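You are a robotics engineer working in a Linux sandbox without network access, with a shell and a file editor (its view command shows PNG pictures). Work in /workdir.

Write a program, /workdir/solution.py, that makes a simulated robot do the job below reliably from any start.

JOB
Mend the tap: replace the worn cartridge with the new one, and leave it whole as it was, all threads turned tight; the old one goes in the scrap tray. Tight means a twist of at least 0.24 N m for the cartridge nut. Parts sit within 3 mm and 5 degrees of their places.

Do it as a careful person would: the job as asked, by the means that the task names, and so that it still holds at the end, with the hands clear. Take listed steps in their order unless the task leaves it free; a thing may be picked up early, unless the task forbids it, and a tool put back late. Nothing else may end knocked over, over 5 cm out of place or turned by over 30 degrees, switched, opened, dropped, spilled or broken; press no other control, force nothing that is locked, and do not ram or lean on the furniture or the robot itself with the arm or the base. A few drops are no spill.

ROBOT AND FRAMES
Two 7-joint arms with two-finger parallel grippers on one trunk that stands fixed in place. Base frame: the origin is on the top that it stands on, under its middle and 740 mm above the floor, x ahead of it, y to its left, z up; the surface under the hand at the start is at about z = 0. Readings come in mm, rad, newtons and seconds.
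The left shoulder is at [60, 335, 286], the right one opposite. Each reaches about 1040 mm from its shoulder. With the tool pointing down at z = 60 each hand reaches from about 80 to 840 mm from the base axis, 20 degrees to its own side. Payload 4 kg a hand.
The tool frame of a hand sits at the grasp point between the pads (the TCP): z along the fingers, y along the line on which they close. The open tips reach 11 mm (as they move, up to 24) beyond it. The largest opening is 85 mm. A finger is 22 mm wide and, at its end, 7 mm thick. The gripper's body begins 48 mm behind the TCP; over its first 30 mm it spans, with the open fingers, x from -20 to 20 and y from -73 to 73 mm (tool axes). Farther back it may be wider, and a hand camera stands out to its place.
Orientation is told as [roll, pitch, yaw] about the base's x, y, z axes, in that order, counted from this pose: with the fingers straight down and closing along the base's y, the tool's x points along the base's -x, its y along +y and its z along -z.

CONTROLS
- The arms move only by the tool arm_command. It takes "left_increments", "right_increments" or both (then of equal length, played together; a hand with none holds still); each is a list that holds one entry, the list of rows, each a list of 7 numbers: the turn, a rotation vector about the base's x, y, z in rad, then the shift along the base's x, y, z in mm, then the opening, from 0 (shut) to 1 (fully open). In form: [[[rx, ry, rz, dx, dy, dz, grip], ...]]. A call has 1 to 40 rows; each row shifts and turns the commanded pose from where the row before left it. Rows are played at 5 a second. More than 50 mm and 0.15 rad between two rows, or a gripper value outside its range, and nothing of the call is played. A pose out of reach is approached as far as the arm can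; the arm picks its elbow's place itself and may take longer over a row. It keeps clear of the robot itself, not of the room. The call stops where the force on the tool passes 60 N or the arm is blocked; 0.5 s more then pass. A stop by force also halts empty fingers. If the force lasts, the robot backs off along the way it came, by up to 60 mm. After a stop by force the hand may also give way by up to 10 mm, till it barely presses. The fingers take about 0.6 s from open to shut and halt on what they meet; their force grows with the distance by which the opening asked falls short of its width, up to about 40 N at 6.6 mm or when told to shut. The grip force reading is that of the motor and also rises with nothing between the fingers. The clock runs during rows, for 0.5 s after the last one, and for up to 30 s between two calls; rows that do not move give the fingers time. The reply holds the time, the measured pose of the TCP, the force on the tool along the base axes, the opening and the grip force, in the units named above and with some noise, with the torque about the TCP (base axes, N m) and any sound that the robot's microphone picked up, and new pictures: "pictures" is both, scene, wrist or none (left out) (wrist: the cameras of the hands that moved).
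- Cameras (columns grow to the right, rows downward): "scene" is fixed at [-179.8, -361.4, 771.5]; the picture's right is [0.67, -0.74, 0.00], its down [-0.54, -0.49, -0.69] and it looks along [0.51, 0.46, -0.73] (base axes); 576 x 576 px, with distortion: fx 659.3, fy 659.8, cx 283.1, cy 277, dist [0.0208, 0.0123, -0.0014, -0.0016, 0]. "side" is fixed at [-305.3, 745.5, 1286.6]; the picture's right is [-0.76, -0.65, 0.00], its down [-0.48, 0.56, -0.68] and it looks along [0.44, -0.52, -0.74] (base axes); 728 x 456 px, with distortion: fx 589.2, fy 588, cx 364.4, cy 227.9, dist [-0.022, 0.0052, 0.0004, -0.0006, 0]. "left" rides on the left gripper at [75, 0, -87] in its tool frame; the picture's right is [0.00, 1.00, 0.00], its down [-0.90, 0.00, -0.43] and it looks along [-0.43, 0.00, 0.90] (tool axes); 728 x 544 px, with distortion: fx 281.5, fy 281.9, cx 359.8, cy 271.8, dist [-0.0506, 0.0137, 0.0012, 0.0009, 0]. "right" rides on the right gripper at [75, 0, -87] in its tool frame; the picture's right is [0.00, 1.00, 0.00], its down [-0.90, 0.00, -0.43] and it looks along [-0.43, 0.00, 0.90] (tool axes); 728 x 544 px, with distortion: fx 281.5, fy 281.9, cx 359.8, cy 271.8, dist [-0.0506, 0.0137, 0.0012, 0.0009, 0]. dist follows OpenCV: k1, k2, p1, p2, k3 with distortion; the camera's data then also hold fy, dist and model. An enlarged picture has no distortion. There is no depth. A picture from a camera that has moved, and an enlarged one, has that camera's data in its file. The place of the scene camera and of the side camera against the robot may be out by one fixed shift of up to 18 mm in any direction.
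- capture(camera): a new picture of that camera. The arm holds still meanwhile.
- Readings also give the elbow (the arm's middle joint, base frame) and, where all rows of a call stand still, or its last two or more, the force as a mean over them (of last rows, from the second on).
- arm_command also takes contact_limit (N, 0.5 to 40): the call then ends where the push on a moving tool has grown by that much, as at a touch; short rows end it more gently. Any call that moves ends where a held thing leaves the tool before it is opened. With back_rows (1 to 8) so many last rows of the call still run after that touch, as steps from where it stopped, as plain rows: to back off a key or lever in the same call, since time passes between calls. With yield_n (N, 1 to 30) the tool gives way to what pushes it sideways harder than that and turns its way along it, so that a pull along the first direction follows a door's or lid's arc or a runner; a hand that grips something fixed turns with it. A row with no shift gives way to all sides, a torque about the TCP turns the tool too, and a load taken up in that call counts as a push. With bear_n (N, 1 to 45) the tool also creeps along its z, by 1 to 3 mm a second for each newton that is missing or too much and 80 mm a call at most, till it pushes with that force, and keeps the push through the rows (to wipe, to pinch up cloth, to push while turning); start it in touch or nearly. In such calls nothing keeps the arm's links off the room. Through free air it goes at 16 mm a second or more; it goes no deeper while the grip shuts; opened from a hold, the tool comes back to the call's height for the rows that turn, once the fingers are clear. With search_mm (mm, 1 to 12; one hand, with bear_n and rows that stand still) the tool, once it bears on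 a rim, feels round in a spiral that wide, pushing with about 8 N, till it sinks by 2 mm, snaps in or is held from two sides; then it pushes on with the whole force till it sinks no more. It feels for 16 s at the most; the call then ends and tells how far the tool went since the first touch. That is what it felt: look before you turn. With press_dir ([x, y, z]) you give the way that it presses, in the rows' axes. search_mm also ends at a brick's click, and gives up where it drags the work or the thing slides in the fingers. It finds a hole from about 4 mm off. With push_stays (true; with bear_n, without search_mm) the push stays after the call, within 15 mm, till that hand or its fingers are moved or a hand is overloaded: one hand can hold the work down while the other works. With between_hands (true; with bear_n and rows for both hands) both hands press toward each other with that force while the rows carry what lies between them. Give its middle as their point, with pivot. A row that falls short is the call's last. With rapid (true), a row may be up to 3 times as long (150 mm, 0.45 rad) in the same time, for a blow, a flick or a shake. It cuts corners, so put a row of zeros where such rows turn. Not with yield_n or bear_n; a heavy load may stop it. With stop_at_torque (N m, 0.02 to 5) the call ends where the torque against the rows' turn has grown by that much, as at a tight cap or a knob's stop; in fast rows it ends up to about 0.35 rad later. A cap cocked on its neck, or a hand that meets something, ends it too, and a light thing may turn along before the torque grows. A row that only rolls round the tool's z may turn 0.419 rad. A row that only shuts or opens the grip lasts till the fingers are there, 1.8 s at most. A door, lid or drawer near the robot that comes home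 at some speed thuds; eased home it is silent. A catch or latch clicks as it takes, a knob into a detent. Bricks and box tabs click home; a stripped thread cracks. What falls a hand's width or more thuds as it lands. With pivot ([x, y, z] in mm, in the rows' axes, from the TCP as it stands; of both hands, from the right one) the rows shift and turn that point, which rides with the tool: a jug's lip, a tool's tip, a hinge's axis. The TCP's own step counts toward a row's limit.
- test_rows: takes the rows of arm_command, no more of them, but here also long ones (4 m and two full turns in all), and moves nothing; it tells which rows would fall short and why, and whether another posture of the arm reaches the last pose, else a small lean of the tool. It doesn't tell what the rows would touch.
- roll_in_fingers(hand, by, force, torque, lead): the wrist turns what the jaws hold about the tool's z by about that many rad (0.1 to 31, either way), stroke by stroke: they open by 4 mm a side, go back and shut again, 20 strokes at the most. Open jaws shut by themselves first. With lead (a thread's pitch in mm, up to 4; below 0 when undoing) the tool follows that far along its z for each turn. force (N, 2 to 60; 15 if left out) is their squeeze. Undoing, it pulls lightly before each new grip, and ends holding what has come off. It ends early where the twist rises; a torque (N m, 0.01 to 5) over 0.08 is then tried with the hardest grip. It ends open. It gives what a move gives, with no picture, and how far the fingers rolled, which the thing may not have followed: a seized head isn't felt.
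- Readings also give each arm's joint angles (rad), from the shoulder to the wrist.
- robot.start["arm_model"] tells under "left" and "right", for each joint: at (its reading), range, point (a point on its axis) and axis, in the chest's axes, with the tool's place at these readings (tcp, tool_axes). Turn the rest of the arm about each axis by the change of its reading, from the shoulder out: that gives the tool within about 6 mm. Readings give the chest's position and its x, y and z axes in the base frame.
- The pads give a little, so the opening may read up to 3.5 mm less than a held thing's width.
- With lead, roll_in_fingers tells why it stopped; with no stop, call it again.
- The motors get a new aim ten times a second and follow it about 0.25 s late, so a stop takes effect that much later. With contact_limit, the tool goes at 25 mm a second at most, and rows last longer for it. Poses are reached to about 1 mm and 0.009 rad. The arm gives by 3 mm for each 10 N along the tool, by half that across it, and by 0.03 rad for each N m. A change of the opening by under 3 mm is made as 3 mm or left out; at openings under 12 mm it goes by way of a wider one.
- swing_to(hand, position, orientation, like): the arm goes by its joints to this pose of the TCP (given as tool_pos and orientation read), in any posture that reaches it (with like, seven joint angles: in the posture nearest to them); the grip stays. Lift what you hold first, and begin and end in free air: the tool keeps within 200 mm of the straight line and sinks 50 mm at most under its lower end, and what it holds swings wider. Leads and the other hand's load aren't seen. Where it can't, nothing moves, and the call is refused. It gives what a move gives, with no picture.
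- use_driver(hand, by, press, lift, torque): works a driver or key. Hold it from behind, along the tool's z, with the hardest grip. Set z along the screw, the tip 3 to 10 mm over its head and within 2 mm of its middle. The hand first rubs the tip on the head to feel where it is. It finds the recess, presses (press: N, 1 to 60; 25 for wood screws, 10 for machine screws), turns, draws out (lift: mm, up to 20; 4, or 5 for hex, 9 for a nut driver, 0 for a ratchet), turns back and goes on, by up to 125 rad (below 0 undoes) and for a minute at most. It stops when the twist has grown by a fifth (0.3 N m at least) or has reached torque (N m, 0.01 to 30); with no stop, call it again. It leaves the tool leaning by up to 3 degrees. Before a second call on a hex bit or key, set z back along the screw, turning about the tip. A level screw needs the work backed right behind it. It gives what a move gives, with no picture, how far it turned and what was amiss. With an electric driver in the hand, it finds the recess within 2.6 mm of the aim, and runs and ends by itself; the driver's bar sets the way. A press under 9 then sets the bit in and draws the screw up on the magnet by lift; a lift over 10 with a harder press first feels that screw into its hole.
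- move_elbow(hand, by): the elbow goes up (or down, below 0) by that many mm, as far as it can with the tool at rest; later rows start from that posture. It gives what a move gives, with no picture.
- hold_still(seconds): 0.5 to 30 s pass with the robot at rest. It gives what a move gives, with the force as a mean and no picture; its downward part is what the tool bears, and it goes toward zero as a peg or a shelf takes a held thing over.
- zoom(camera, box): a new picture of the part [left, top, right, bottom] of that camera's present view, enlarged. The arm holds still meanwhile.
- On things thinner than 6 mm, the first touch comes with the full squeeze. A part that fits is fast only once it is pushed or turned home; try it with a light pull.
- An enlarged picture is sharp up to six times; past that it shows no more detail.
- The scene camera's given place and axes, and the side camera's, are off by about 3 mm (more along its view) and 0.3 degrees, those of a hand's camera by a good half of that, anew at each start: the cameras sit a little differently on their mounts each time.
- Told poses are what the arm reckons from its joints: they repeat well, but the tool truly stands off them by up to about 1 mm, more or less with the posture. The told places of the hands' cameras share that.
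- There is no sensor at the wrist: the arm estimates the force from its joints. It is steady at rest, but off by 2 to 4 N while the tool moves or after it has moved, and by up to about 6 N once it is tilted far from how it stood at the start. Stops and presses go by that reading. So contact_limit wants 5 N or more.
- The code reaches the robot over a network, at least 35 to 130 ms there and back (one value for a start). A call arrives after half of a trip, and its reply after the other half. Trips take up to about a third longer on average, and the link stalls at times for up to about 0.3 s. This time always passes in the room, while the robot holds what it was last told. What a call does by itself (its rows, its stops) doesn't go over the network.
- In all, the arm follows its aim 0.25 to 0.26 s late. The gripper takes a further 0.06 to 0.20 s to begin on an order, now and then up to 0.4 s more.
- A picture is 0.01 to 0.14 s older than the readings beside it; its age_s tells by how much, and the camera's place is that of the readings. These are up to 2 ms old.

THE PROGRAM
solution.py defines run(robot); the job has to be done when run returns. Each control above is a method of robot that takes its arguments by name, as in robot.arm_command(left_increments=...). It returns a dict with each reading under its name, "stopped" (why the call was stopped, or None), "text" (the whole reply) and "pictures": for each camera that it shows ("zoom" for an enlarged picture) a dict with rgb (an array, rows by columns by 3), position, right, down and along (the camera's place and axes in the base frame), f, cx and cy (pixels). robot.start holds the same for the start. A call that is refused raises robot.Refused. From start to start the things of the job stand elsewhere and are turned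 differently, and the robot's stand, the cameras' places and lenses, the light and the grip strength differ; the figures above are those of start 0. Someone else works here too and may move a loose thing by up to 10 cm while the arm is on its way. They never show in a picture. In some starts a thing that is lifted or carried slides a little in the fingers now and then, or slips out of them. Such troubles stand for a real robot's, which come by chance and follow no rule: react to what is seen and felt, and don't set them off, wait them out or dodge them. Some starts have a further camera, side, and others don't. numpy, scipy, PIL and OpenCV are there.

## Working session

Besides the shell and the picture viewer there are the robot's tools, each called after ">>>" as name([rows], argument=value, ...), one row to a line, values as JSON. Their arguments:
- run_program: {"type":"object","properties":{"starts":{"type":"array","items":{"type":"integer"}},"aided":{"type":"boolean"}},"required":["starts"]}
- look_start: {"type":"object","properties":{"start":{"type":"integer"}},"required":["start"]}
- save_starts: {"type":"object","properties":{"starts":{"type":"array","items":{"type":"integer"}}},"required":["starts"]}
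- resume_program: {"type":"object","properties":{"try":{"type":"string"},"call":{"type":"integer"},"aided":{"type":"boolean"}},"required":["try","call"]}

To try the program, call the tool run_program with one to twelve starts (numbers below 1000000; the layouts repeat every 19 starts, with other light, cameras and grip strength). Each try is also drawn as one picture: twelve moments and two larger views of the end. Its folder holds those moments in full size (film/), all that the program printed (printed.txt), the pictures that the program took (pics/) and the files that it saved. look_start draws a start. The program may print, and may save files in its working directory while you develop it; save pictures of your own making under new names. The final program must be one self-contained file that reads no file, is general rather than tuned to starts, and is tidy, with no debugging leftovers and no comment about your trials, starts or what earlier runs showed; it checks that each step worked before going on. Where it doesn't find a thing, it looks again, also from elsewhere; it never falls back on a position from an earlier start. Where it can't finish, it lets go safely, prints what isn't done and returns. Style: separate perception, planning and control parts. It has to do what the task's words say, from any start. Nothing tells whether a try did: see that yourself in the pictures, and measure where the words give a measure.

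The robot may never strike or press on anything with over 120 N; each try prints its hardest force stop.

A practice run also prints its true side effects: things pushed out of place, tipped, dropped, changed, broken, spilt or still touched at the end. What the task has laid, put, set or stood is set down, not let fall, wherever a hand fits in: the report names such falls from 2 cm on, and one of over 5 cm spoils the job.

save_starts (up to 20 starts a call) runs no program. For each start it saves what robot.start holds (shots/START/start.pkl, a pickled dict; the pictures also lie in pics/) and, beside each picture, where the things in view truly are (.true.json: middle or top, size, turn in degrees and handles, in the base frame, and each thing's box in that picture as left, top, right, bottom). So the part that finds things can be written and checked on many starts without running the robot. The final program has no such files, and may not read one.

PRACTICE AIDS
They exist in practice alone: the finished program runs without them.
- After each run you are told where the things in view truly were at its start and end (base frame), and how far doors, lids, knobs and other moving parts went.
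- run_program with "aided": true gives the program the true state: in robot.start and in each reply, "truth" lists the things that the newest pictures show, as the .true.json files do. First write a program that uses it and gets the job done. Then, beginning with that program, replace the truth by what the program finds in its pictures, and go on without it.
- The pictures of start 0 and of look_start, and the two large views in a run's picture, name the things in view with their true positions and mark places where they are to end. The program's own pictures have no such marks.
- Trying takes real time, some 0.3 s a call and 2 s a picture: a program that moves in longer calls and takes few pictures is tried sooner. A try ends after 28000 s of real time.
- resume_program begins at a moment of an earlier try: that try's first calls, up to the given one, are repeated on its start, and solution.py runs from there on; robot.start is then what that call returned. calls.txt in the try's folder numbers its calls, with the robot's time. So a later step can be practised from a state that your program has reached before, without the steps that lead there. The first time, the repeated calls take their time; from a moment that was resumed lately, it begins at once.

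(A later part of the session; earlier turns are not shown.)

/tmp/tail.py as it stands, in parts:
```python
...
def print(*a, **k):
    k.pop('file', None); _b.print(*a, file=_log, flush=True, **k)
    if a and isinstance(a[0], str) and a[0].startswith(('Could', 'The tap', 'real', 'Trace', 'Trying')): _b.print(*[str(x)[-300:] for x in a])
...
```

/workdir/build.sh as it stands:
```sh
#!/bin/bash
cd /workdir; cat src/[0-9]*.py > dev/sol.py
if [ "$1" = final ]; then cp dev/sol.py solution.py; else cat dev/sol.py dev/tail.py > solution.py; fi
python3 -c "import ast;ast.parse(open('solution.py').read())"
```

```bash
cd /workdir && sed -n 1080,1740p solution.py
```

```text
def backed(T, by):
    return T @ pose((0, 0, -by))


def lean_of(T):
    """The rotation vector that tips a hand from straight down to how it stands."""
    axis = np.cross(-EZ, T[:3, 2])
    return unit(axis) * np.arctan2(norm(axis), -T[2, 2])


class Reach:
    """A rough model of one arm, with its elbow up. It keeps away from the ground-plan points
    in `other_arm` and from the `barred` poses, which it has turned out not to reach."""

    def __init__(self, start, side):
        model = start["arm_model"][side]
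        joints = np.array(model["point"])
        self.shoulder = joints[1] + start["chest position"]
        self.upper, self.fore, self.hand = norm(np.diff([*joints[1::2], model["tcp"]], axis=0))
        self.sense = np.sign(model["axis"][0][2])
        self.other_arm, self.barred = np.zeros((0, 2)), []

    def forearm(self, T):
        """The wrist's place, and the forearm's direction toward it."""
        span = T[:3, 3] - self.hand * T[:3, 2] - self.shoulder
        stretch, azimuth = norm(span), np.arctan2(span[1], span[0])
        cosine = (self.fore ** 2 + stretch ** 2 - self.upper ** 2) / (2 * self.fore * stretch)
        rise = np.arcsin(span[2] / stretch) - np.arccos(np.clip(cosine, -1, 1))
        return self.shoulder + span, np.r_[np.cos(rise) * np.array([np.cos(azimuth), np.sin(azimuth)]), np.sin(rise)]

    def posture(self, T):
        """The arm's stretch, the azimuth of its plane, and the wrist's bend and roll."""
        wrist, forearm = self.forearm(T)
        span = wrist - self.shoulder
        stretch, azimuth = norm(span), np.arctan2(span[1], span[0])
        hinge = np.cross(forearm, T[:3, 2])
        bend = np.arctan2(norm(hinge), forearm @ T[:3, 2])
        if hinge[1] * np.cos(azimuth) < hinge[0] * np.sin(azimuth):
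            bend = -bend
        return stretch, azimuth, bend, np.arctan2(hinge @ T[:3, 0], -hinge @ T[:3, 1])

    def spans(self, T):
        """Whether the arm is long enough for the pose."""
        return norm(backed(T, self.hand)[:3, 3] - self.shoulder) < self.upper + self.fore - 10

    def strain(self, T):
        """How awkward the pose is for the arm; endless where it is out of reach."""
        stretch, _, bend, roll = self.posture(T)
        if not (252 < stretch and self.spans(T) and 0.1 < bend < 1.98 and abs(roll) < 2.65):
            return np.inf
        elbow_room = self.elbow_room(T)
        if elbow_room < 0 or any(alike(T, B, 12, 0.25) for B in self.barred):
            return np.inf
        return (0.3 * (roll / 2.65) ** 4 + (max(0, 330 - stretch, stretch - 640, 60 - elbow_room) / 100) ** 2
                + 2 * (stretch < 268 or bend < 0.25))

    def gap_to_other_arm(self, points):
        """How much nearer to the other arm a wrist over each of the points may come."""
        return np.min(norm(points[:, None, :2] - self.other_arm), 1, initial=1e3) - 135

    def elbow_room(self, T):
        return self.gap_to_other_arm(carry(T, [(0, 0, -170), (0, 0, -self.hand)])).min()

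    def polar(self, T):
        """The pose as radius, azimuth and height about the shoulder, unwrapped yaw and lean."""
        x, y = T[:2, 3] - self.shoulder[:2]
        lean = lean_of(T)
        yaw = yaw_of(pose(axes=turn(-lean, 1) @ T[:3, :3]))
        _, azimuth, _, roll = self.posture(T)
        about = azimuth + np.pi + roll
        return np.r_[np.hypot(x, y), np.arctan2(y, x), T[2, 3], about + wrap(yaw - about), lean]

    def from_polar(self, c):
        at = np.r_[self.shoulder[:2] + c[0] * np.array([np.cos(c[1]), np.sin(c[1])]), c[2]]
        return pose(at, turn(c[4:], 1) @ turn(EZ, c[3]) @ DOWN)

    def over(self, at, roll):
        """The hand pointing down at a place, with the wrist at that roll."""
        x, y = at[:2] - self.shoulder[:2]
        return hand_down(at, np.arctan2(y, x) + np.pi + roll)

    def arc(self, a, b):
        """Poses from a to b round the shoulder, turning the way that the wrist can."""
        return self.sweep(self.polar(a), self.polar(b))

    def sweep(self, ca, cb):
        gaps = np.abs(cb - ca)
        length = norm(gaps[:3] * (1, max(ca[0], cb[0]), 1))
        count = max(1, int(np.ceil(max(length / 38, (gaps[3] + norm(gaps[4:])) / 0.138))))
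        return [self.from_polar(c) for c in np.linspace(ca, cb, count + 1)[1:]]

    def detour(self, a, b, turned, outward):
        """The arc bent outward in its middle, where that share of the hand's turn is done."""
        ca, cb = self.polar(a), self.polar(b)
        if (turned, outward) == DETOURS[0]:
            return self.sweep(ca, cb)
        via = (ca + cb) / 2
        via[0] += outward
        via[3:] = ca[3:] + turned * (cb[3:] - ca[3:])
        via[3] += (0.5 - turned) * (cb[1] - ca[1])
        return self.sweep(ca, via) + self.sweep(via, cb)


class World:
    """Where the things are believed to be."""

    def __init__(self):
        self.places = {shape: pose() for shape in (TRUNK, *ARM_FEET)}
        self.table = TableMap()

    def others(self, *but):
        return [(shape, T) for shape, T in self.places.items() if shape not in but]

    def distance(self, points, but=(), cap=32.0):
        """How far each point is from the nearest thing, up to cap."""
        gaps = np.full(len(points), cap)
        centre = points.mean(0)
        spread = norm(points - centre).max()
        for shape, T in self.others(*but):
            if norm(carry(T, shape.middle) - centre) < spread + shape.radius + cap:
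                own = carry(inverse(T), points)
                near = np.flatnonzero(np.all(np.abs(own - shape.middle) < shape.size / 2 + cap, 1))
                if len(near):
                    gaps[near] = np.minimum(gaps[near], shape.distance(own[near]))
        return gaps

    def clearance(self, shape, T, but=()):
        points = carry(T, shape.skin)
        return min(self.distance(points, but).min(), (points[:, 2] - self.table.height(points)).min())

    def overlaps(self, part, T):
        points = carry(T, part.skin)
        return min(self.distance(points, [part]).min(), points[:, 2].min()) < -4.5

    def slides(self, part, shift):
        """Whether the part can slide by the shift without meeting anything or going over an edge."""
        T = self.places[part]
        level = carry(T, part.skin)[:, 2].min()
        under = carry(T, part.pivot) * (1, 1, 0) + shift + circle_edge(18, level - 3, 14)[:, :3]
        gaps = [self.clearance(part, S, [part]) for S in line(raised(T, 3), shifted(T, shift + 3 * EZ), 8)]
        return min(gaps) > -1 and (level < 10 or self.distance(under, [part]).max() < 0)

    def resting_places(self, middle):
        """Points all over the table and what is on it, where a small part could lie."""
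        places = middle + lattice(ticks_within(650, 6), ticks_within(650, 6), [12])
        places[:, 2] += self.table.height(places)
        for shape, top in TOPS:
            if shape in self.places:
                on_top = carry(inverse(self.places[shape]), places * (1, 1, 0) + (top - 1) * EZ)
                places[shape.distance(on_top) < 0, 2] = top + 12
        return places[places[:, 2] < 80]

    def at_rest(self, part, T):
        """A fitted pose made to rest just on the level that it is close to, and upright if it nearly is."""
        for level in (*self.levels_near(T[:3, 3]), part.seat):
            if tilt_of(T) < (0.04 if level == part.seat else 0.06) and abs(level - T[2, 3]) < 1.4:
                return upright(np.r_[T[:2, 3], level], yaw_of(T))
            rise = level - carry(T, part.skin)[:, 2].min()
            if 0 < rise < 3.5 and level != part.seat:
                return raised(T, rise)
        return T

    def levels_near(self, spot):
        """The heights on which a part near the spot could have come to rest."""
        levels = {0.0}
        for shape, top in TOPS:
            if shape in self.places:
                if shape.distance(carry(inverse(self.places[shape]), np.r_[spot[:2], top])) < 25:
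                    levels.add(top)
        return sorted(levels)


@functools.lru_cache(maxsize=None)
def grasps_of(part):
    grasps = []
    for grip in part.grips:
        for spin, pitch in itertools.product(grip.spins, PITCHES):
            axes = turn(EZ, spin) @ turn(EY, pitch) @ DOWN
            at = grip.height * EZ - axes[:, 2] * (tip_reach(grip.width) - grip.bite)
            grasp = Grasp(pose(at, axes), grip.width, 2.5, abs(pitch), grip.cost)
            grasps += [grasp, grasp._replace(reserve=0.8, cost=grip.cost + 0.8, gap=JAW_GAP / 2)]
    return grasps


class Planner:
    def __init__(self, world, reach):
        self.world, self.reach = world, reach

    def room(self, T, opening, load=None, but=()):
        """The least gap between the hand, with its load and its forearm, and the things round it."""
        shapes = [(shape, T) for shape in gripper(round(opening))]
        if load:
            shapes.append((load.part, T @ load.pose))
        wrist, along = self.reach.forearm(T)
        forearm = self.world.distance(spaced(wrist, wrist - 240 * along, 40), but, 85.0).min() - 50
        return min(forearm, *(self.world.clearance(shape, S, but) for shape, S in shapes))

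    def routes(self, start, goal, opening, load=None):
        """Free ways up, over and down from start to goal: the direct one first, then detours,
        and at last those that leave out the way straight up or the way straight down."""
        margins = [min(15, self.room(T, opening, load) - 2) for T in (start, goal)]
        elbow_room = min(25, *map(self.reach.elbow_room, (start, goal))) - 2

        def free(path, margin):
            return (min(map(self.reach.elbow_room, path)) >= elbow_room
                    and all(self.room(T, opening, load) >= margin for T in path[::2] + path[1::2]))

        def rises(T, margin):
            for z in np.arange(max(start[2, 3], goal[2, 3]), 480, 25):
                rise = list(filter(self.reach.spans, line(T, raised(T, z - T[2, 3]), 30)))
                T = rise[-1] if rise and free(rise, min(margin, 5)) else T
                yield T

        ups, downs = (list(rises(T, margin)) for T, margin in zip((start, goal), margins))
        for ends in ((ups, downs), (itertools.repeat(start), downs), (ups, itertools.repeat(goal))):
            for detour in DETOURS:
                for a, b in zip(*ends):
                    over = self.reach.detour(a, b, *detour)
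                    if free(over, min(margins)):
                        yield line(start, a, 30) + over + line(b, goal, 30)
                        break

    def way_out(self, hand, opening, load):
        """The hand's pose once it has drawn its load clear: straight up or else back along the tool."""
        lifted = [raised(hand, STAND_OFF), backed(hand, 1.5 * STAND_OFF)]
        near = self.world.clearance(load.part, hand @ load.pose, [load.part])
        for out in lifted:
            if np.isfinite(self.reach.strain(out)) and all(
                    self.room(T, opening, None, [load.part]) > 2
                    and self.world.clearance(load.part, T @ load.pose, [load.part]) > min(near, 0) - 4
                    for T in line(hand, out, 20)):
                return out
        return None

    def tightness(self, part, T, grasp):
        """How cramped it is to take or leave the part at pose T; endless where it can't be done."""
        hand, wide = T @ grasp.pose, grasp.width + grasp.gap
        least = np.inf
        for opening in (wide, grasp.width):
            tips, rest = (self.world.clearance(shape, hand, [part]) for shape in gripper(round(opening)))
            if min(tips, rest) < grasp.reserve:
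                return np.inf
            least = min(least, rest, 2 * self.world.clearance(gripper(round(opening))[0], raised(hand, 6), [part]))
        hover = backed(hand, STAND_OFF)
        least = min(least, *(self.room(S, wide, None, [part]) for S in line(hand, hover, 15)))
        if (least < grasp.reserve or np.isinf(self.reach.strain(hover))
                or self.way_out(hand, grasp.width, Load(part, inverse(grasp.pose))) is None):
            return np.inf
        return 2 * max(0, 1 - least / 16) ** 2 + max(0, 6 - least) / 2

    def awkwardness(self, hand):
        cost = leaning_cost(np.arccos(np.clip(-hand[2, 2], -1, 1)))
        return cost if np.isinf(cost) else cost + self.reach.strain(hand)

    def placings(self, part, grasp, targets):
        """The (cost, target) pairs that the arm reaches with this grasp, the cheapest first."""
        ways = tippings(part, grasp, targets[0].tipping) if targets else []
        options = ((target.pose @ tipped, target.cost + cost) for target in targets for tipped, cost in ways)
        costs = ((cost + self.awkwardness(T @ grasp.pose), T) for T, cost in options)
        return sorted((c for c in costs if np.isfinite(c[0])), key=lambda c: c[0])

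    def placing(self, part, grasp, targets, bound=np.inf):
        """The best (cost, target) for a part in this grasp, or None if none beats the bound."""
        best = None
        for cost, T in self.placings(part, grasp, targets)[:60]:
            if cost >= bound:
                break
            cost += self.tightness(part, T, grasp._replace(gap=JAW_GAP))
            if cost < bound:
                best, bound = (cost, T), cost
        return best

    def grasp(self, part, T, targets, pitch=np.pi):
        """The best grasp of the part at pose T that also takes it to one of the targets."""
        if not targets:
            return None
        grasps = [off_the_ground(part, T, g) for g in grasps_of(part) if g.pitch <= pitch and (T @ g.pose)[2, 2] < -0.3]
        cheapest = min(targets, key=lambda target: target.cost)

        def least_to_come(grasp):
            if cheapest.tipping is None:
                return cheapest.cost + leaning_cost(grasp.pitch)
            return cheapest.cost + min(leaning_cost(lean) + cheapest.tipping(grasp.pitch - lean)
                                       for lean in np.minimum(LEANS, grasp.pitch))

        ranked = [(g.cost + self.awkwardness(T @ g.pose), least_to_come(g), g) for g in grasps]
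        best, bound = None, np.inf
        for cost, to_come, grasp in sorted(ranked, key=lambda r: r[0] + r[1]):
            if cost + to_come >= bound - 0.08:
                break
            cost += self.tightness(part, T, grasp) if fits_the_jaws(part, grasp) else np.inf
            placing = cost + to_come < bound - 0.08 and self.placing(part, grasp, targets, bound - cost)
            if placing:
                best, bound = grasp, cost + placing[0]
        return best

    def parking(self, part, tap):
        """Targets for the part to stand on new spots of the table near the tap, with room to work round them."""
        ticks = ticks_within(500, 20)
        spots = tap[:3, 3] + lattice(ticks, ticks, [0])
        ground, shoulder = self.world.table.free_radius(spots), self.reach.shoulder[:2]
        low, high = (self.world.distance(spots + z * EZ, [part], 120.0) for z in (19, 110))
< truncated lines 305-348 >
...       after = shifted(T, 0.75 * shift)
                if hand is not None and (on_its_side(part, T) or self.grasp(part, after, targets)):
                    yield hand, shift

    def topplings(self, part):
        """Strokes that draw a part over from its side onto its foot."""
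        axis = self.world.places[part][:3, 2]
        shift = -TOPPLE * unit(axis * (1, 1, 0))
        if self.world.slides(part, 0.7 * shift):
            astride = (hand for hand in self.touchings(part) if abs(hand[:3, 1] @ axis) < 0.3)
            strokes = ((hand, shift) for hand in astride if self.glides(part, hand, shifted(hand, shift)))
            yield from itertools.islice(strokes, 4)

    def scrapping(self):
        """Targets for the worn cartridge in the tray."""
        tray = self.world.places[TRAY]
        return [Target(tray @ upright((x, y, TRAY_FLOOR), yaw), np.hypot(x, y) / 60, laying_cost)
                for x in (0, -28, 28) for y in (0, -14, 14) for yaw in np.arange(8) * np.pi / 4]

    def viewpoints(self, point, height, count):
        """Free hand poses from which the camera sees the point from different sides."""
        options = []
        for roll in np.arange(-2.4, 2.5, 0.4):
            spots = (point + (dx, dy, height + dz) for dz in (0, 50, 110)
                     for dx, dy in ((0, 0), (60, 0), (-60, 0), (0, 60), (0, -60), (110, 0), (-110, 0)))
            for T in (self.reach.over(at, roll) for at in spots):
                eye = carry(T, MOUNT[:3, 3])
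                ahead = carry(inverse(T), point)
                if (ahead[0] > -0.3 * ahead[2] and np.isfinite(self.reach.strain(T)) and self.room(T, WIDEST) > 20
                        and not screened(point[None], eye, [(s, S) for s, S in self.world.others()
                                                            if s in (SPOUT, BODY, SLAB)]).any()):
                    options.append((T, unit(eye - point)))
                    break
        chosen = options[len(options) // 2:][:1]
        while 0 < len(chosen) < min(count, len(options)):
            chosen.append(max(options, key=lambda o: min(norm(o[1] - c[1]) for c in chosen)))
        return sorted((T for T, _ in chosen), key=lambda T: self.reach.posture(T)[3])

    def high_poses(self, radii, rolls):
        """Free poses high over the table, at these distances from the shoulder."""
        poses = [self.reach.from_polar([radius, azimuth, 380, azimuth + np.pi + roll, 0, 0, 0])
                 for radius in radii for azimuth in ticks_within(1.55, 0.3) for roll in rolls]
        return [T for T in poses if np.isfinite(self.reach.strain(T)) and self.room(T, WIDEST) > 20]

    def lookout(self, visited):
        """The high pose that is farthest from the visited ones."""
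        def novelty(T):
            return min(norm(carry(T, (-60, 0, 0)) - carry(S, (-60, 0, 0))) for S in visited)

        return max(self.high_poses((300, 420, 540), (-2, 0, 2)), key=novelty, default=None)

    def perches(self):
        """High poses in which the upper arm stands upright, the farthest from the other arm first."""
        return sorted(self.high_poses([310], [0]),
                      key=lambda T: abs(self.reach.polar(T)[1]) - self.reach.elbow_room(T) / 100)

    def restings(self, start, busy, gain):
        """Where an idle hand at start can swing to be farther from the busy points by `gain`, the farthest first."""
        radius, azimuth, z, yaw = self.reach.polar(start)[:4]
        elbow_room = min(40, self.reach.elbow_room(start))

        def distance(T):
            arm = spaced(self.reach.shoulder, T[:3, 3], 40)
            return min(norm(arm[-3:, None, :2] - busy[:, :2]).min(), 450)

        options = []
        for way in (1, -1):
            for swing in way * np.arange(0.15, 2.0, 0.15):
                T = self.reach.from_polar([radius, azimuth + swing, z, yaw + swing, 0, 0, 0])
                if abs(azimuth + swing) > 2 or self.room(T, WIDEST) < 30 or self.reach.elbow_room(T) < elbow_room:
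                    break
                if distance(T) > distance(start) + gain:
                    options.append((5 * abs(swing) - distance(T), T))
        return [T for _, T in sorted(options, key=lambda option: option[0])]


def lowest(hand, opening):
    """How low the hand comes while the jaws open from a grip."""
    pieces = gripper(round(opening)) + gripper(round(opening + JAW_GAP))
    return hand[2, 3] + min((piece.skin @ hand[2, :3]).min() for piece in pieces)


def on_its_side(part, T):
    """Whether it is the lever and lies on its side, with its handle in the way of the fingers."""
    return part is LEVER and abs(T[2, 2]) < 0.3


def touches(part, T):
    """The poses in which the hand has its fingertips on top of the part, over its pivot."""
    points, centre = carry(T, part.skin), carry(T, part.pivot)
    top = np.r_[centre[:2], points[norm(points[:, :2] - centre[:2]) < 25, 2].max()]
    for spin, pitch in itertools.product(FACETS, np.radians(np.arange(-60, 61, 20))):
        axes = turn(EZ, spin) @ turn(EY, pitch) @ DOWN
        tips = gripper(DRAG_OPENING)[0].skin @ axes.T
        yield pose(top - tips[tips[:, 2] < tips[:, 2].min() + 0.5].mean(0), axes)


def off_the_ground(part, T, grasp):
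    """The grasp moved up till the hand clears what the part lies on; it costs a poorer hold."""
    hand = T @ grasp.pose
    lack = max(0, carry(T, part.skin)[:, 2].min() + grasp.reserve + 0.1 - lowest(hand, grasp.width))
    return grasp._replace(pose=inverse(T) @ raised(hand, lack), cost=grasp.cost + (lack / 20 if lack < 10 else np.inf))


def tippings(part, grasp, tipping):
    """(pose, cost) pairs for letting go of a part, in its target's frame: tipped where that's allowed
    and spares the hand from leaning too far, and as low as the part and the hand let it."""
    if tipping is None:
        return [(pose(), 0)]
    lean, options = lean_of(grasp.pose), []
    for tip in {max(0, norm(lean) - most) for most in LEANS}:
        T = nudged(pose(), part.pivot, 0, -unit(lean) * tip)
        T = raised(T, -carry(T, part.skin)[:, 2].min())
        fall = max(0, 2.7 - lowest(T @ grasp.pose, grasp.width))
        if fall < 18 and carry(T, part.pivot)[2] + fall < part.pivot[2] + 30:
            options.append((raised(T, fall), tipping(tip) + fall / 10))
    return options


def fits_the_jaws(part, grasp):
    """Whether the pads are all of the hand that touches the part."""
    points = carry(inverse(grasp.pose), part.skin)
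    tips, rest = gripper(round(grasp.width + 4))
    return tips.distance(points).min() > 0.8 and rest.distance(points).min() > 3


def choose_side(start, places):
    """The arm for which the places lie best."""
    def worst(side):
        radii = [norm(p[:2] - Reach(start, side).shoulder[:2]) for p in places]
        return max(max(0.6 * (320 - r), r - 580) for r in radii)

    return min(("right", "left"), key=worst)


# ======================================================================================
# Control: one arm with its hand and its camera
# ======================================================================================

class Mishap(Exception):
    """A step went wrong in a way that a new try may mend."""


class Stuck(Exception):
    """The job can't go on."""


class Arm:
    def __init__(self, robot, side):
        self.robot, self.side = robot, side
        self.reading = robot.start
        self.reach = Reach(robot.start, side)
        self.grip = 1.0
        self.load = None
        self.snapped = False
        picture = robot.start["pictures"][side]
        self.slant, self.balance = pose(), white_balance(picture)
        self.lens = Camera(picture, self.slant)
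        self.bias = pose()
        self.first_view = self.view(picture)

    def read(self, name):
        return np.asarray(self.reading[f"{self.side}_{name}"], float)

    @property
    def opening(self):
        return float(np.clip(self.read("gripper_width"), 0, WIDEST))

    @property
    def holding(self):
        """Whether there is a load, and the fingers are as far apart as it would keep them."""
        return bool(self.load) and self.opening > 0.55 * min(grip.width for grip in self.load.part.grips)

    @property
    def twisted(self):
        """Whether the upper arm has rolled over or leans far back, which leaves the joints near their stops."""
        _, lean, roll = self.read("joint angles")[:3]
        return abs(roll) > 1.9 or lean < -0.6

    @property
    def told(self):
        return pose(self.read("tool_pos"), Rotation.from_euler("xyz", self.read("orientation")).as_matrix() @ DOWN)

    @property
    def pose(self):
        """The tool's pose, in the same reckoning as the camera's latest picture."""
        return self.told @ self.bias

    def view(self, picture):
        view = View(picture, self.slant, self.balance, self.opening)
        self.bias = inverse(self.told) @ view.hand
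        return view

    def look(self):
        return self.view(self.robot.capture(camera=self.side)["pictures"][self.side])

    def look_at(self, point, radius):
        self.lens.place(self.pose @ MOUNT @ self.slant)
        reply = self.robot.zoom(camera=self.side, box=self.lens.box_round(point, radius))
        return self.view(reply["pictures"]["zoom"])

    def call(self, control, **arguments):
        """Runs a control and gives the reason why it stopped, if it did."""
        try:
            self.reading = getattr(self.robot, control)(**arguments)
        except self.robot.Refused as refusal:
            raise Mishap(f"{control} was refused: {refusal}") from refusal
        for sound in re.findall(r"\b(snap|pop)\b", self.reading["text"]):
            self.snapped = sound == "snap"
        return self.reading["stopped"]

    def rows(self, steps):
        return [[*map(float, step), self.grip] for step in steps]

    def play(self, steps, **options):
        """Plays steps of turn and shift with the present grip."""
        rows, stop = self.rows(steps), None
        while not self.load or self.holding:
            if stop or not rows:
                return stop
            stop = self.call("arm_command", **{f"{self.side}_increments": [rows[:40]]}, **options)
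            rows = rows[40:]
        raise Mishap(f"the {self.load.part.name} has slipped out of the fingers")

    def steps_along(self, path):
        return [np.r_[rotation_between(a, b), b[:3, 3] - a[:3, 3]] for a, b in zip([self.pose, *path], path)]

    def reaches(self, path):
        """Asks the robot, without moving, whether the arm would get through the poses."""
        rows = self.rows(self.steps_along(outline(path)))
        try:
            return "fall short" not in self.robot.test_rows(**{f"{self.side}_increments": [rows]})["text"]
        except self.robot.Refused:
            return False

    def feel(self, path, **options):
        """Follows the poses, and tells whether something stopped the hand on the way."""
        return self.play(self.steps_along(path), **options)

    def follow(self, path, **options):
        """Follows the poses to their end; where the arm is blocked, it draws back the way it came."""
        poses = [self.pose, *path]
        stop = self.feel(path, **options)
        if stop and "blocked" in stop:
            nearest = np.argmin([np.dot(apart(self.pose, T), (1, 200)) for T in poses])
            self.feel(line(self.pose, poses[max(0, nearest - 3)]))
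        if not stop and 6 < apart(self.pose, path[-1])[0] < 25:
            stop = self.feel(line(self.pose, path[-1]), **options)
        distance, angle = apart(self.pose, path[-1])
        if stop or distance > 6 or angle > 0.06:
            raise Mishap(stop or f"the hand ended {distance:.0f} mm and {angle:.2f} rad from its aim")

    def go(self, goal, step=20.0, **options):
        self.follow(line(self.pose, goal, step), **options)

    def settle(self, goal):
        """Takes up what is left between the hand and a goal close by."""
        for _ in range(2):
            distance, angle = apart(self.pose, goal)
            if distance > 0.35 or angle > 0.007:
                self.go(goal, 4)

    def straighten(self):
        """In free air, brings an elbow that stands out sideways up into the plane of the arm."""
        joints, sense = self.read("joint angles"), self.reach.sense
        if abs(joints[2]) > 0.5:
            goal = self.reach.over(self.pose[:3, 3], sense * np.clip(joints[6], -2.3, 2.3))
            _, azimuth, bend, roll = self.reach.posture(goal)
            self.call("swing_to", hand=self.side, position=goal[:3, 3].tolist(), orientation=[0, 0, yaw_of(goal)],
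                      like=[sense * azimuth, 0.1, 0, joints[3], 0, bend, sense * roll])

    def raise_elbow(self):
        """Brings an elbow that has strayed to the side back up, where it is clear of the room."""
        azimuth = self.reach.posture(self.pose)[1]
        if abs((self.read("elbow") - self.reach.shoulder) @ turn(EZ, azimuth)[:, 1]) > 110:
            self.call("move_elbow", hand=self.side, by=300)

    def jaws(self, opening):
        self.grip = float(np.clip(opening / WIDEST, 0, 1))
        self.play([np.zeros(6)])

    def let_go(self, opening):
        self.load = None
        self.jaws(opening)

    def press(self, force):
        """Pushes slowly straight down till it takes that force."""
        self.feel(line(self.pose, raised(self.pose, -6 - 0.6 * force), 1.2), contact_limit=force)

    def drag(self, shift):
        """Moves sideways while bearing down lightly on what the fingertips touch."""
        steps = self.steps_along(line(self.pose, shifted(self.pose, shift), 4))
        self.play([np.zeros(6)] * 6 + steps, bear_n=8, press_dir=[0, 0, -1])

    def roll(self, angle, pitch=0.0, pace=0.2, **options):
        """Rolls the hand about its own axis, anticlockwise as seen from behind, following a thread of
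        that pitch. At up to 0.2 rad a row the wrist does this alone; faster, the elbow swings out."""
        count = int(np.ceil(abs(angle) / pace))
        twist = -self.pose[:3, 2] * angle / max(count, 1)
        return self.play([np.r_[twist, twist * pitch / (2 * np.pi)]] * count, **options)


# ======================================================================================
# The job
# ======================================================================================

TRIES = 10
SURE = 0.35                # the support from which a fit is believed
PLAIN = 0.47               # and from which a search looks no further
NUT_TORQUES = 0.5, 0.65    # N m that end a fast and a slow stroke, well over what counts as tight
SNAP_FORCES = 22, 27, 34   # N, tried in turn to push the dome cover and the lever home
STROKE = 4 * np.pi / 3     # rad that the hand turns the nut back with one grip
ENTRY = {NEW: 38, NUT: 17.3, DOME: 14, LEVER: 11.3}   # mm over its seat where a part first meets the tap
MOST_SKEW = {NEW: 6.5, LEVER: 2.3}   # degrees; the cartridge's pegs keep it nearer than its dots can show
```

```bash
cd /workdir && grep -l "moment" runs/*/solution.py | tail; for r in $(grep -l "moment" runs/*/solution.py | tail -2); do d=$(dirname $r); echo $d; cat $d/printed.txt | head -40; done; cat dev/res.sh
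```

```text
runs/039_start60/solution.py
runs/040_start60/solution.py
runs/057_start109/solution.py
runs/058_start111/solution.py
runs/059_start111/solution.py
runs/060_start109/solution.py
runs/059_start111
stop cmd 0.000 yaw 0.000 lag 0.000 Mz [-0.3  -0.23 -0.06] w 34.0 [] stopped in row 2 (left hand): the torque grew by the amount asked; the commanded pose is now the measured one
undo cmd 0.400 yaw 0.408 lag 0.008 Mz [0.   0.07 0.05] w 34.0 [] 
a0 cmd 0.350 yaw 0.366 lag 0.016 Mz [0.18 0.11 0.11] w 34.0 [] 
a1 cmd 0.300 yaw 0.315 lag 0.015 Mz [0.25 0.22 0.22] w 34.0 [] 
a2 cmd 0.250 yaw 0.261 lag 0.011 Mz [0.33 0.12 0.13] w 34.0 [] 
a3 cmd 0.200 yaw 0.218 lag 0.018 Mz [0.32 0.16 0.07] w 34.0 [] 
a4 cmd 0.150 yaw 0.169 lag 0.019 Mz [0.29 0.31 0.12] w 34.0 [] 
a5 cmd 0.100 yaw 0.120 lag 0.020 Mz [0.38 0.33 0.23] w 34.0 [] 
a6 cmd 0.050 yaw 0.067 lag 0.017 Mz [0.59 0.35 0.28] w 34.0 [] 
a7 cmd 0.000 yaw 0.026 lag 0.026 Mz [0.68 0.56 0.53] w 34.0 [] 
b0 cmd -0.050 yaw -0.023 lag 0.027 Mz [0.76 0.36 0.62] w 34.0 [] 
b1 cmd -0.100 yaw -0.075 lag 0.025 Mz [0.8  0.74 0.47] w 34.4 [] 
b2 cmd -0.150 yaw -0.121 lag 0.029 Mz [0.73 0.92 0.87] w 34.4 [] 
b3 cmd -0.200 yaw -0.161 lag 0.039 Mz [0.96 0.97 0.54] w 34.4 [] 
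b4 cmd -0.250 yaw -0.210 lag 0.040 Mz [1.22 0.83 1.12] w 34.4 [] 
b5 cmd -0.300 yaw -0.257 lag 0.043 Mz [1.18 1.02 0.75] w 34.4 [] 
b6 cmd -0.350 yaw -0.306 lag 0.044 Mz [1.33 1.28 0.79] w 34.4 [] 
b7 cmd -0.400 yaw -0.353 lag 0.047 Mz [1.22 1.35 0.77] w 35.1 [] 
b8 cmd -0.450 yaw -0.409 lag 0.041 Mz [1.2  0.68 0.85] w 35.9 [] 
b9 cmd -0.500 yaw -0.458 lag 0.042 Mz [1.21 1.18 0.99] w 36.3 [] 
b10 cmd -0.550 yaw -0.505 lag 0.045 Mz [1.11 0.75 1.02] w 37.4 [] 
b11 cmd -0.600 yaw -0.559 lag 0.041 Mz [1.17 0.72 0.73] w 37.7 [] 
b12 cmd -0.650 yaw -0.617 lag 0.033 Mz [1.07 0.99 0.53] w 38.1 [] 
b13 cmd -0.700 yaw -0.667 lag 0.033 Mz [1.02 0.73 0.86] w 38.5 [] 
b14 cmd -0.750 yaw 5.562 lag 6.312 Mz [0.73 0.5  0.69] w 38.5 [] 
b15 cmd -0.800 yaw 5.516 lag 6.316 Mz [0.96 0.55 0.56] w 38.9 [] 
b16 cmd -0.850 yaw 5.459 lag 6.309 Mz [0.86 0.64 0.3 ] w 38.9 [] 
b17 cmd -0.900 yaw 5.391 lag 6.291 Mz [0.17 0.17 0.17] w 35.9 [] 
b18 cmd -0.950 yaw 5.344 lag 6.294 Mz [0.24 0.23 0.25] w 34.4 [] 
b19 cmd -1.000 yaw 5.293 lag 6.293 Mz [0.32 0.31 0.31] w 33.7 [] 
b20 cmd -1.050 yaw 5.248 lag 6.298 Mz [0.39 0.43 0.43] w 32.9 [] 
b21 cmd -1.100 yaw 5.202 lag 6.302 Mz [0.48 0.49 0.49] w 31.8 [] 
b22 cmd -1.150 yaw 5.152 lag 6.302 Mz [0.48 0.52 0.42] w 31.1 [] 
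b23 cmd -1.200 yaw 5.103 lag 6.303 Mz [0.63 0.61 0.6 ] w 30.7 [] 
runs/060_start109
stop cmd 0.000 yaw 0.000 lag 0.000 Mz [-0.21 -0.39 -0.34] w 33.9 [] stopped in row 7 (right hand): the torque grew by the amount asked; the commanded pose is now the measured one
undo cmd 0.400 yaw 0.413 lag 0.013 Mz [-0.22 -0.13 -0.19] w 33.9 [] 
a0 cmd 0.350 yaw 0.374 lag 0.024 Mz [-0.26 -0.04 -0.18] w 33.9 [] 
a1 cmd 0.300 yaw 0.324 lag 0.024 Mz [0.16 0.17 0.17] w 33.9 [] 
a2 cmd 0.250 yaw 0.276 lag 0.026 Mz [0.36 0.25 0.18] w 33.9 [] 
a3 cmd 0.200 yaw 0.226 lag 0.026 Mz [ 0.27  0.23 -0.08] w 33.9 [] 
a4 cmd 0.150 yaw 0.179 lag 0.029 Mz [0.31 0.2  0.45] w 33.9 [] 
a5 cmd 0.100 yaw 0.132 lag 0.032 Mz [0.39 0.28 0.42] w 33.9 [] 
a6 cmd 0.050 yaw 0.088 lag 0.038 Mz [0.63 0.67 0.6 ] w 33.9 [] 
a7 cmd 0.000 yaw 0.041 lag 0.041 Mz [0.7  0.38 0.48] w 34.5 [] 
b0 cmd -0.050 yaw -0.010 lag 0.040 Mz [0.92 0.65 0.49] w 34.5 [] 
b1 cmd -0.100 yaw -0.057 lag 0.043 Mz [0.97 0.68 0.67] w 34.5 [] 
b2 cmd -0.150 yaw -0.102 lag 0.048 Mz [1.02 0.62 0.72] w 35.1 [] 
b3 cmd -0.200 yaw -0.156 lag 0.044 Mz [1.05 0.66 0.87] w 36.0 [] 
b4 cmd -0.250 yaw -0.212 lag 0.038 Mz [0.7  0.32 0.17] w 36.3 [] 
b5 cmd -0.300 yaw -0.256 lag 0.044 Mz [0.88 0.42 0.63] w 37.2 [] 
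b6 cmd -0.350 yaw -0.306 lag 0.044 Mz [0.8  0.52 0.44] w 37.5 [] 
b7 cmd -0.400 yaw -0.362 lag 0.038 Mz [0.71 0.49 0.51] w 38.1 [] 
b8 cmd -0.450 yaw -0.409 lag 0.041 Mz [0.62 0.56 0.14] w 38.4 [] 
b9 cmd -0.500 yaw -0.464 lag 0.036 Mz [0.48 0.06 0.26] w 38.7 [] 
b10 cmd -0.550 yaw -0.514 lag 0.036 Mz [0.44 0.06 0.2 ] w 38.7 [] 
b11 cmd -0.600 yaw -0.563 lag 0.037 Mz [ 0.3   0.21 -0.23] w 39.3 [] 
b12 cmd -0.650 yaw -0.617 lag 0.033 Mz [0.39 0.39 0.06] w 39.3 [] 
b13 cmd -0.700 yaw -0.673 lag 0.027 Mz [ 0.13  0.08 -0.05] w 39.3 [] 
b14 cmd -0.750 yaw -0.727 lag 0.023 Mz [ 0.06 -0.33 -0.32] w 38.7 [] 
b15 cmd -0.800 yaw -0.772 lag 0.028 Mz [ 0.04 -0.16 -0.39] w 38.7 [] 
b16 cmd -0.850 yaw -0.827 lag 0.023 Mz [ 0.03 -0.23 -0.31] w 38.4 [] 
b17 cmd -0.900 yaw -0.881 lag 0.019 Mz [-0.15 -0.31 -0.53] w 38.1 [] 
b18 cmd -0.950 yaw -0.931 lag 0.019 Mz [-0.1  -0.41 -0.52] w 37.2 [] 
b19 cmd -1.000 yaw -0.985 lag 0.015 Mz [-0.15 -0.45 -0.4 ] w 36.3 [] 
b20 cmd -1.050 yaw -1.038 lag 0.012 Mz [-0.3  -0.49 -0.71] w 35.7 [] 
b21 cmd -1.100 yaw -1.087 lag 0.013 Mz [-0.46 -0.74 -0.78] w 34.8 [] 
b22 cmd -1.150 yaw -1.118 lag 0.032 Mz [0.35 0.38 0.06] w 33.9 [] 
b23 cmd -1.200 yaw -1.146 lag 0.054 Mz [1.   0.63 0.25] w 34.5 [] 
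#!/bin/bash
# dev/res.sh run step [extra.py]
cd /workdir; ./build.sh
sed "s#^RESUME = None#RESUME = ('/workdir/runs/$1', $2)#" dev/tail.py > /tmp/tail.py && cat dev/sol.py /tmp/tail.py $3 > solution.py; grep "== step $2" runs/$1/log.txt
```

```bash
cd /workdir && cat runs/060_start109/solution.py | head -60; python3 - <<'E'
import glob
for d in sorted(glob.glob('/workdir/runs/06[78]_start*')):
    L=[l.split() for l in open(d+'/calls.txt')]
    runs=[];cur=[]
    for l in L:
        if l[3] in('arm_command','move_elbow'): cur.append(l)
        else:
            if len(cur)>=14: runs.append(cur)
            cur=[]
    r=runs[-1]
    print(d[-12:],[(x[0][0],x[-1][0]) for x in runs],[(b[0],round(float(b[1])-float(a[1]),1)) for a,b in zip(r[-9:],r[-8:])])
E
```

```text
import numpy as np, re
def run(robot):
    s = robot.start
    side = min(("left", "right"), key=lambda k: s[k + "_tool_pos"][2])
    y0 = s[side + "_orientation"][2]; cmd = [0.0]
    def rows(a, n, g=0.0):
        cmd[0] += a * n
        return robot.arm_command(**{side + "_increments": [[[0, 0, a, 0, 0, 0, g]] * n]})
    def show(tag, r):
        ms = [r[side + "_moment"][2]] + [robot.hold_still(seconds=0.5)[side + "_moment"][2] for _ in range(2)]
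        y = r[side + "_orientation"][2] - y0
        print(tag, "cmd %.3f yaw %.3f lag %.3f" % (cmd[0], y, y - cmd[0]), "Mz", np.round(ms, 2), "w %.1f" % r[side + "_gripper_width"], re.findall(r"heard.*", r["text"]), r["stopped"] or "")
    show("stop", s)
    show("undo", rows(0.05, 8))
    for k in range(8):
        show("a%d" % k, rows(-0.025, 2))
    for k in range(24):
        show("b%d" % k, rows(-0.025, 2))
067_start147 [('93', '140'), ('226', '268')] [('261', 1.1), ('262', 2.8), ('263', 0.7), ('264', 0.9), ('265', 1.6), ('266', 1.9), ('267', 0.9), ('268', 1.4)]
067_start148 [('95', '143'), ('277', '318')] [('311', 1.2), ('312', 3.8), ('313', 1.0), ('314', 0.8), ('315', 1.2), ('316', 3.8), ('317', 0.9), ('318', 1.4)]
067_start149 [('93', '142'), ('226', '268')] [('261', 1.0), ('262', 2.9), ('263', 0.8), ('264', 0.8), ('265', 1.7), ('266', 1.0), ('267', 1.0), ('268', 1.4)]
067_start150 [('121', '170'), ('319', '361')] [('354', 0.9), ('355', 2.9), ('356', 0.8), ('357', 0.9), ('358', 1.6), ('359', 1.1), ('360', 1.0), ('361', 1.4)]
067_start151 [('87', '136'), ('223', '264')] [('257', 1.2), ('258', 2.7), ('259', 0.8), ('260', 0.8), ('261', 1.7), ('262', 1.1), ('263', 1.0), ('264', 1.4)]
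067_start152 [('92', '141'), ('227', '267')] [('260', 0.9), ('261', 2.9), ('262', 0.7), ('263', 0.8), ('264', 1.1), ('265', 1.1), ('266', 1.0), ('267', 1.3)]
067_start153 [('93', '142'), ('233', '274')] [('267', 1.1), ('268', 2.8), ('269', 0.7), ('270', 0.8), ('271', 1.1), ('272', 1.1), ('273', 1.1), ('274', 1.4)]
068_start154 [('98', '148'), ('300', '342')] [('335', 1.1), ('336', 2.9), ('337', 0.8), ('338', 0.7), ('339', 1.2), ('340', 3.0), ('341', 1.2), ('342', 1.3)]
068_start155 [('90', '139'), ('225', '267')] [('260', 1.1), ('261', 2.8), ('262', 0.7), ('263', 0.8), ('264', 1.6), ('265', 1.1), ('266', 1.2), ('267', 1.3)]
068_start156 [('133', '181'), ('268', '310')] [('303', 1.2), ('304', 2.7), ('305', 1.0), ('306', 0.8), ('307', 1.5), ('308', 1.3), ('309', 1.0), ('310', 1.4)]
068_start157 [('93', '142'), ('227', '269')] [('262', 0.9), ('263', 2.8), ('264', 0.7), ('265', 0.8), ('266', 1.1), ('267', 1.0), ('268', 1.0), ('269', 1.4)]
068_start158 [('95', '144'), ('231', '273')] [('266', 1.1), ('267', 3.8), ('268', 0.8), ('269', 0.7), ('270', 1.2), ('271', 1.3), ('272', 1.2), ('273', 1.4)]
068_start159 [('94', '142'), ('227', '269')] [('262', 0.9), ('263', 3.8), ('264', 0.9), ('265', 0.8), ('266', 1.6), ('267', 1.0), ('268', 1.1), ('269', 1.4)]
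068_start160 [('92', '141'), ('280', '320')] [('313', 0.9), ('314', 2.7), ('315', 0.8), ('316', 0.8), ('317', 1.1), ('318', 1.0), ('319', 1.2), ('320', 1.3)]
```

```bash
cd /workdir && cat > solution.py <<'E'
import numpy as np
def run(robot):
    s = robot.start
    side = min(("left", "right"), key=lambda k: s[k + "_tool_pos"][2])
    print("at:", s["stopped"], "width", s[side + "_gripper_width"])
    def rows(a, n, g):
        return robot.arm_command(**{side + "_increments": [[[0, 0, a, 0, 0, 0, g]] * n]})
    def steps(g, n):
        out = []
        for k in range(n):
            r = rows(-0.02, 1, g)
            out.append(r[side + "_moment"][2])
        return np.array(out)
    rows(0.01, 2, 0.0)
    rows(0, 3, 0.6)
    rows(0.04, 4, 0.6)
    free = steps(0.6, 8)
    print("free ", free.round(2), "mean %.2f" % free.mean())
    rows(0, 4, 0.0)
    held = steps(0.0, 8)
    print("held less free", (held - free.mean()).round(2))
E
```

```text
(no output)
```

>>> resume_program(try="runs/067_start152", call=265)

```text
start 152: the program ran to its end; ended at 410 s after 20 calls; force stops 0; side effects: tp nut is still touched; picture: runs/069_start152/film.png
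truly, at the start (base frame, mm): new cartridge middle [424.0, -115.0, 34.0], turned 140.0 degrees; dome cover middle [320.0, 20.0, 134.0], turned -90.0 degrees; tap lever middle [289.0, 20.0, 160.0], turned -90.0 degrees; scrap top [146.0, -55.0, 4.0], turned -48.0 degrees; leaflet middle [658.0, 216.0, 133.0], turned -86.0 degrees
truly, at the end (base frame, mm): new cartridge middle [320.0, 20.0, 121.0], turned -90.0 degrees; cartridge nut middle [320.0, 20.0, 130.0], turned -116.0 degrees; dome cover middle [420.0, 400.0, 9.0], turned -30.0 degrees; tap lever middle [409.0, 240.0, 16.0], turned -90.0 degrees; worn cartridge middle [146.0, -55.0, 38.0], turned -94.0 degrees; scrap top [146.0, -55.0, 4.0], turned -48.0 degrees; scrap tray middle [146.0, -55.0, 15.0], turned -48.0 degrees; leaflet middle [658.0, 216.0, 133.0], turned -86.0 degrees
at: stopped in row 3 (left hand): the torque grew by the amount asked; the commanded pose is now the measured one width 34.0
free  [-0.15  0.    0.1   0.05 -0.01 -0.01  0.07  0.02] mean 0.01
held less free [-0.05  0.44  0.47  0.67  0.42  0.63  0.78  0.68]
```

>>> resume_program(try="runs/068_start154", call=340)

```text
start 154: the program ran to its end; ended at 546 s after 20 calls; force stops 0; side effects: tp nut is still touched; picture: runs/070_start154/film.png
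truly, at the start (base frame, mm): new cartridge middle [555.0, -47.0, 34.0], turned 108.0 degrees; dome cover middle [320.0, 120.0, 134.0], turned -90.0 degrees; tap lever middle [289.0, 120.0, 160.0], turned -90.0 degrees; scrap top [188.0, -75.0, 4.0], turned -111.0 degrees; scrap tray middle [188.0, -75.0, 15.0], turned -111.0 degrees
truly, at the end (base frame, mm): new cartridge middle [320.0, 120.0, 121.0], turned -90.0 degrees; cartridge nut middle [320.0, 120.0, 130.0], turned -120.0 degrees; dome cover middle [500.0, -180.0, 9.0], turned -150.0 degrees; tap lever middle [429.0, -300.0, 16.0], turned -90.0 degrees; worn cartridge middle [187.0, -73.0, 38.0], turned -62.0 degrees; scrap top [188.0, -75.0, 4.0], turned -111.0 degrees; scrap tray middle [188.0, -75.0, 15.0], turned -111.0 degrees; leaflet middle [650.0, 306.0, 133.0], turned -85.0 degrees
at: stopped in row 6 (right hand): the torque grew by the amount asked; the commanded pose is now the measured one width 34.3
free  [0.04 0.   0.04 0.06 0.05 0.06 0.09 0.13] mean 0.06
held less free [0.33 0.78 1.02 1.08 0.81 1.   1.02 0.97]
```

>>> resume_program(try="runs/068_start160", call=318)

```text
start 160: the program ran to its end; ended at 518 s after 20 calls; force stops 0; side effects: tp nut is still touched; picture: runs/071_start160/film.png
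truly, at the start (base frame, mm): new cartridge middle [250.0, -147.0, 17.0], turned -138.0 degrees; dome cover middle [240.0, 71.0, 134.0], turned -135.0 degrees; tap lever middle [218.0, 93.0, 160.0], turned -135.0 degrees; scrap top [84.0, 164.0, 4.0], turned -114.0 degrees; leaflet middle [623.0, -31.0, 133.0], turned -141.0 degrees
truly, at the end (base frame, mm): new cartridge middle [240.0, 71.0, 121.0], turned -134.0 degrees; cartridge nut middle [240.0, 71.0, 130.0], turned -179.0 degrees; dome cover middle [381.0, 211.0, 9.0], turned -150.0 degrees; tap lever middle [475.0, 138.0, 16.0], turned 150.0 degrees; worn cartridge middle [83.0, 165.0, 38.0], turned -116.0 degrees; scrap top [84.0, 164.0, 4.0], turned -114.0 degrees; scrap tray middle [84.0, 164.0, 15.0], turned -114.0 degrees; leaflet middle [623.0, -31.0, 133.0], turned -141.0 degrees
at: stopped in row 3 (right hand): the torque grew by the amount asked; the commanded pose is now the measured one width 34.0
free  [ 0.06 -0.08 -0.01 -0.11 -0.1  -0.19 -0.04 -0.01] mean -0.06
held less free [0.11 0.47 0.55 0.78 0.91 0.96 0.86 1.04]
```

```bash
cd /workdir && cp solution.py dev/twist.py && cp dev/final_067.py solution.py
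```

```text
(no output)
```

```bash
cd /workdir && cmp solution.py runs/068_start160/solution.py && cmp solution.py runs/067_start147/solution.py && python3 -m py_compile solution.py && echo "final file = tested file"; cat runs/06[78]_start*/printed.txt | sort | uniq -c
```

```text
final file = tested file
     14 The tap is mended.
      1 Trying again: the cartridge nut has slipped out of the fingers.
      1 Trying again: the cartridge nut is not where it was.
      4 Trying again: the dome cover has slipped out of the fingers.
      1 Trying again: the fingers did not close on the new cartridge as they should.
      1 Trying again: the lever is not where it was.
      1 Trying again: the new cartridge has slipped out of the fingers.
      1 Trying again: the views of the lever's dots disagree.
      2 Trying again: the worn cartridge has slipped out of the fingers.
```

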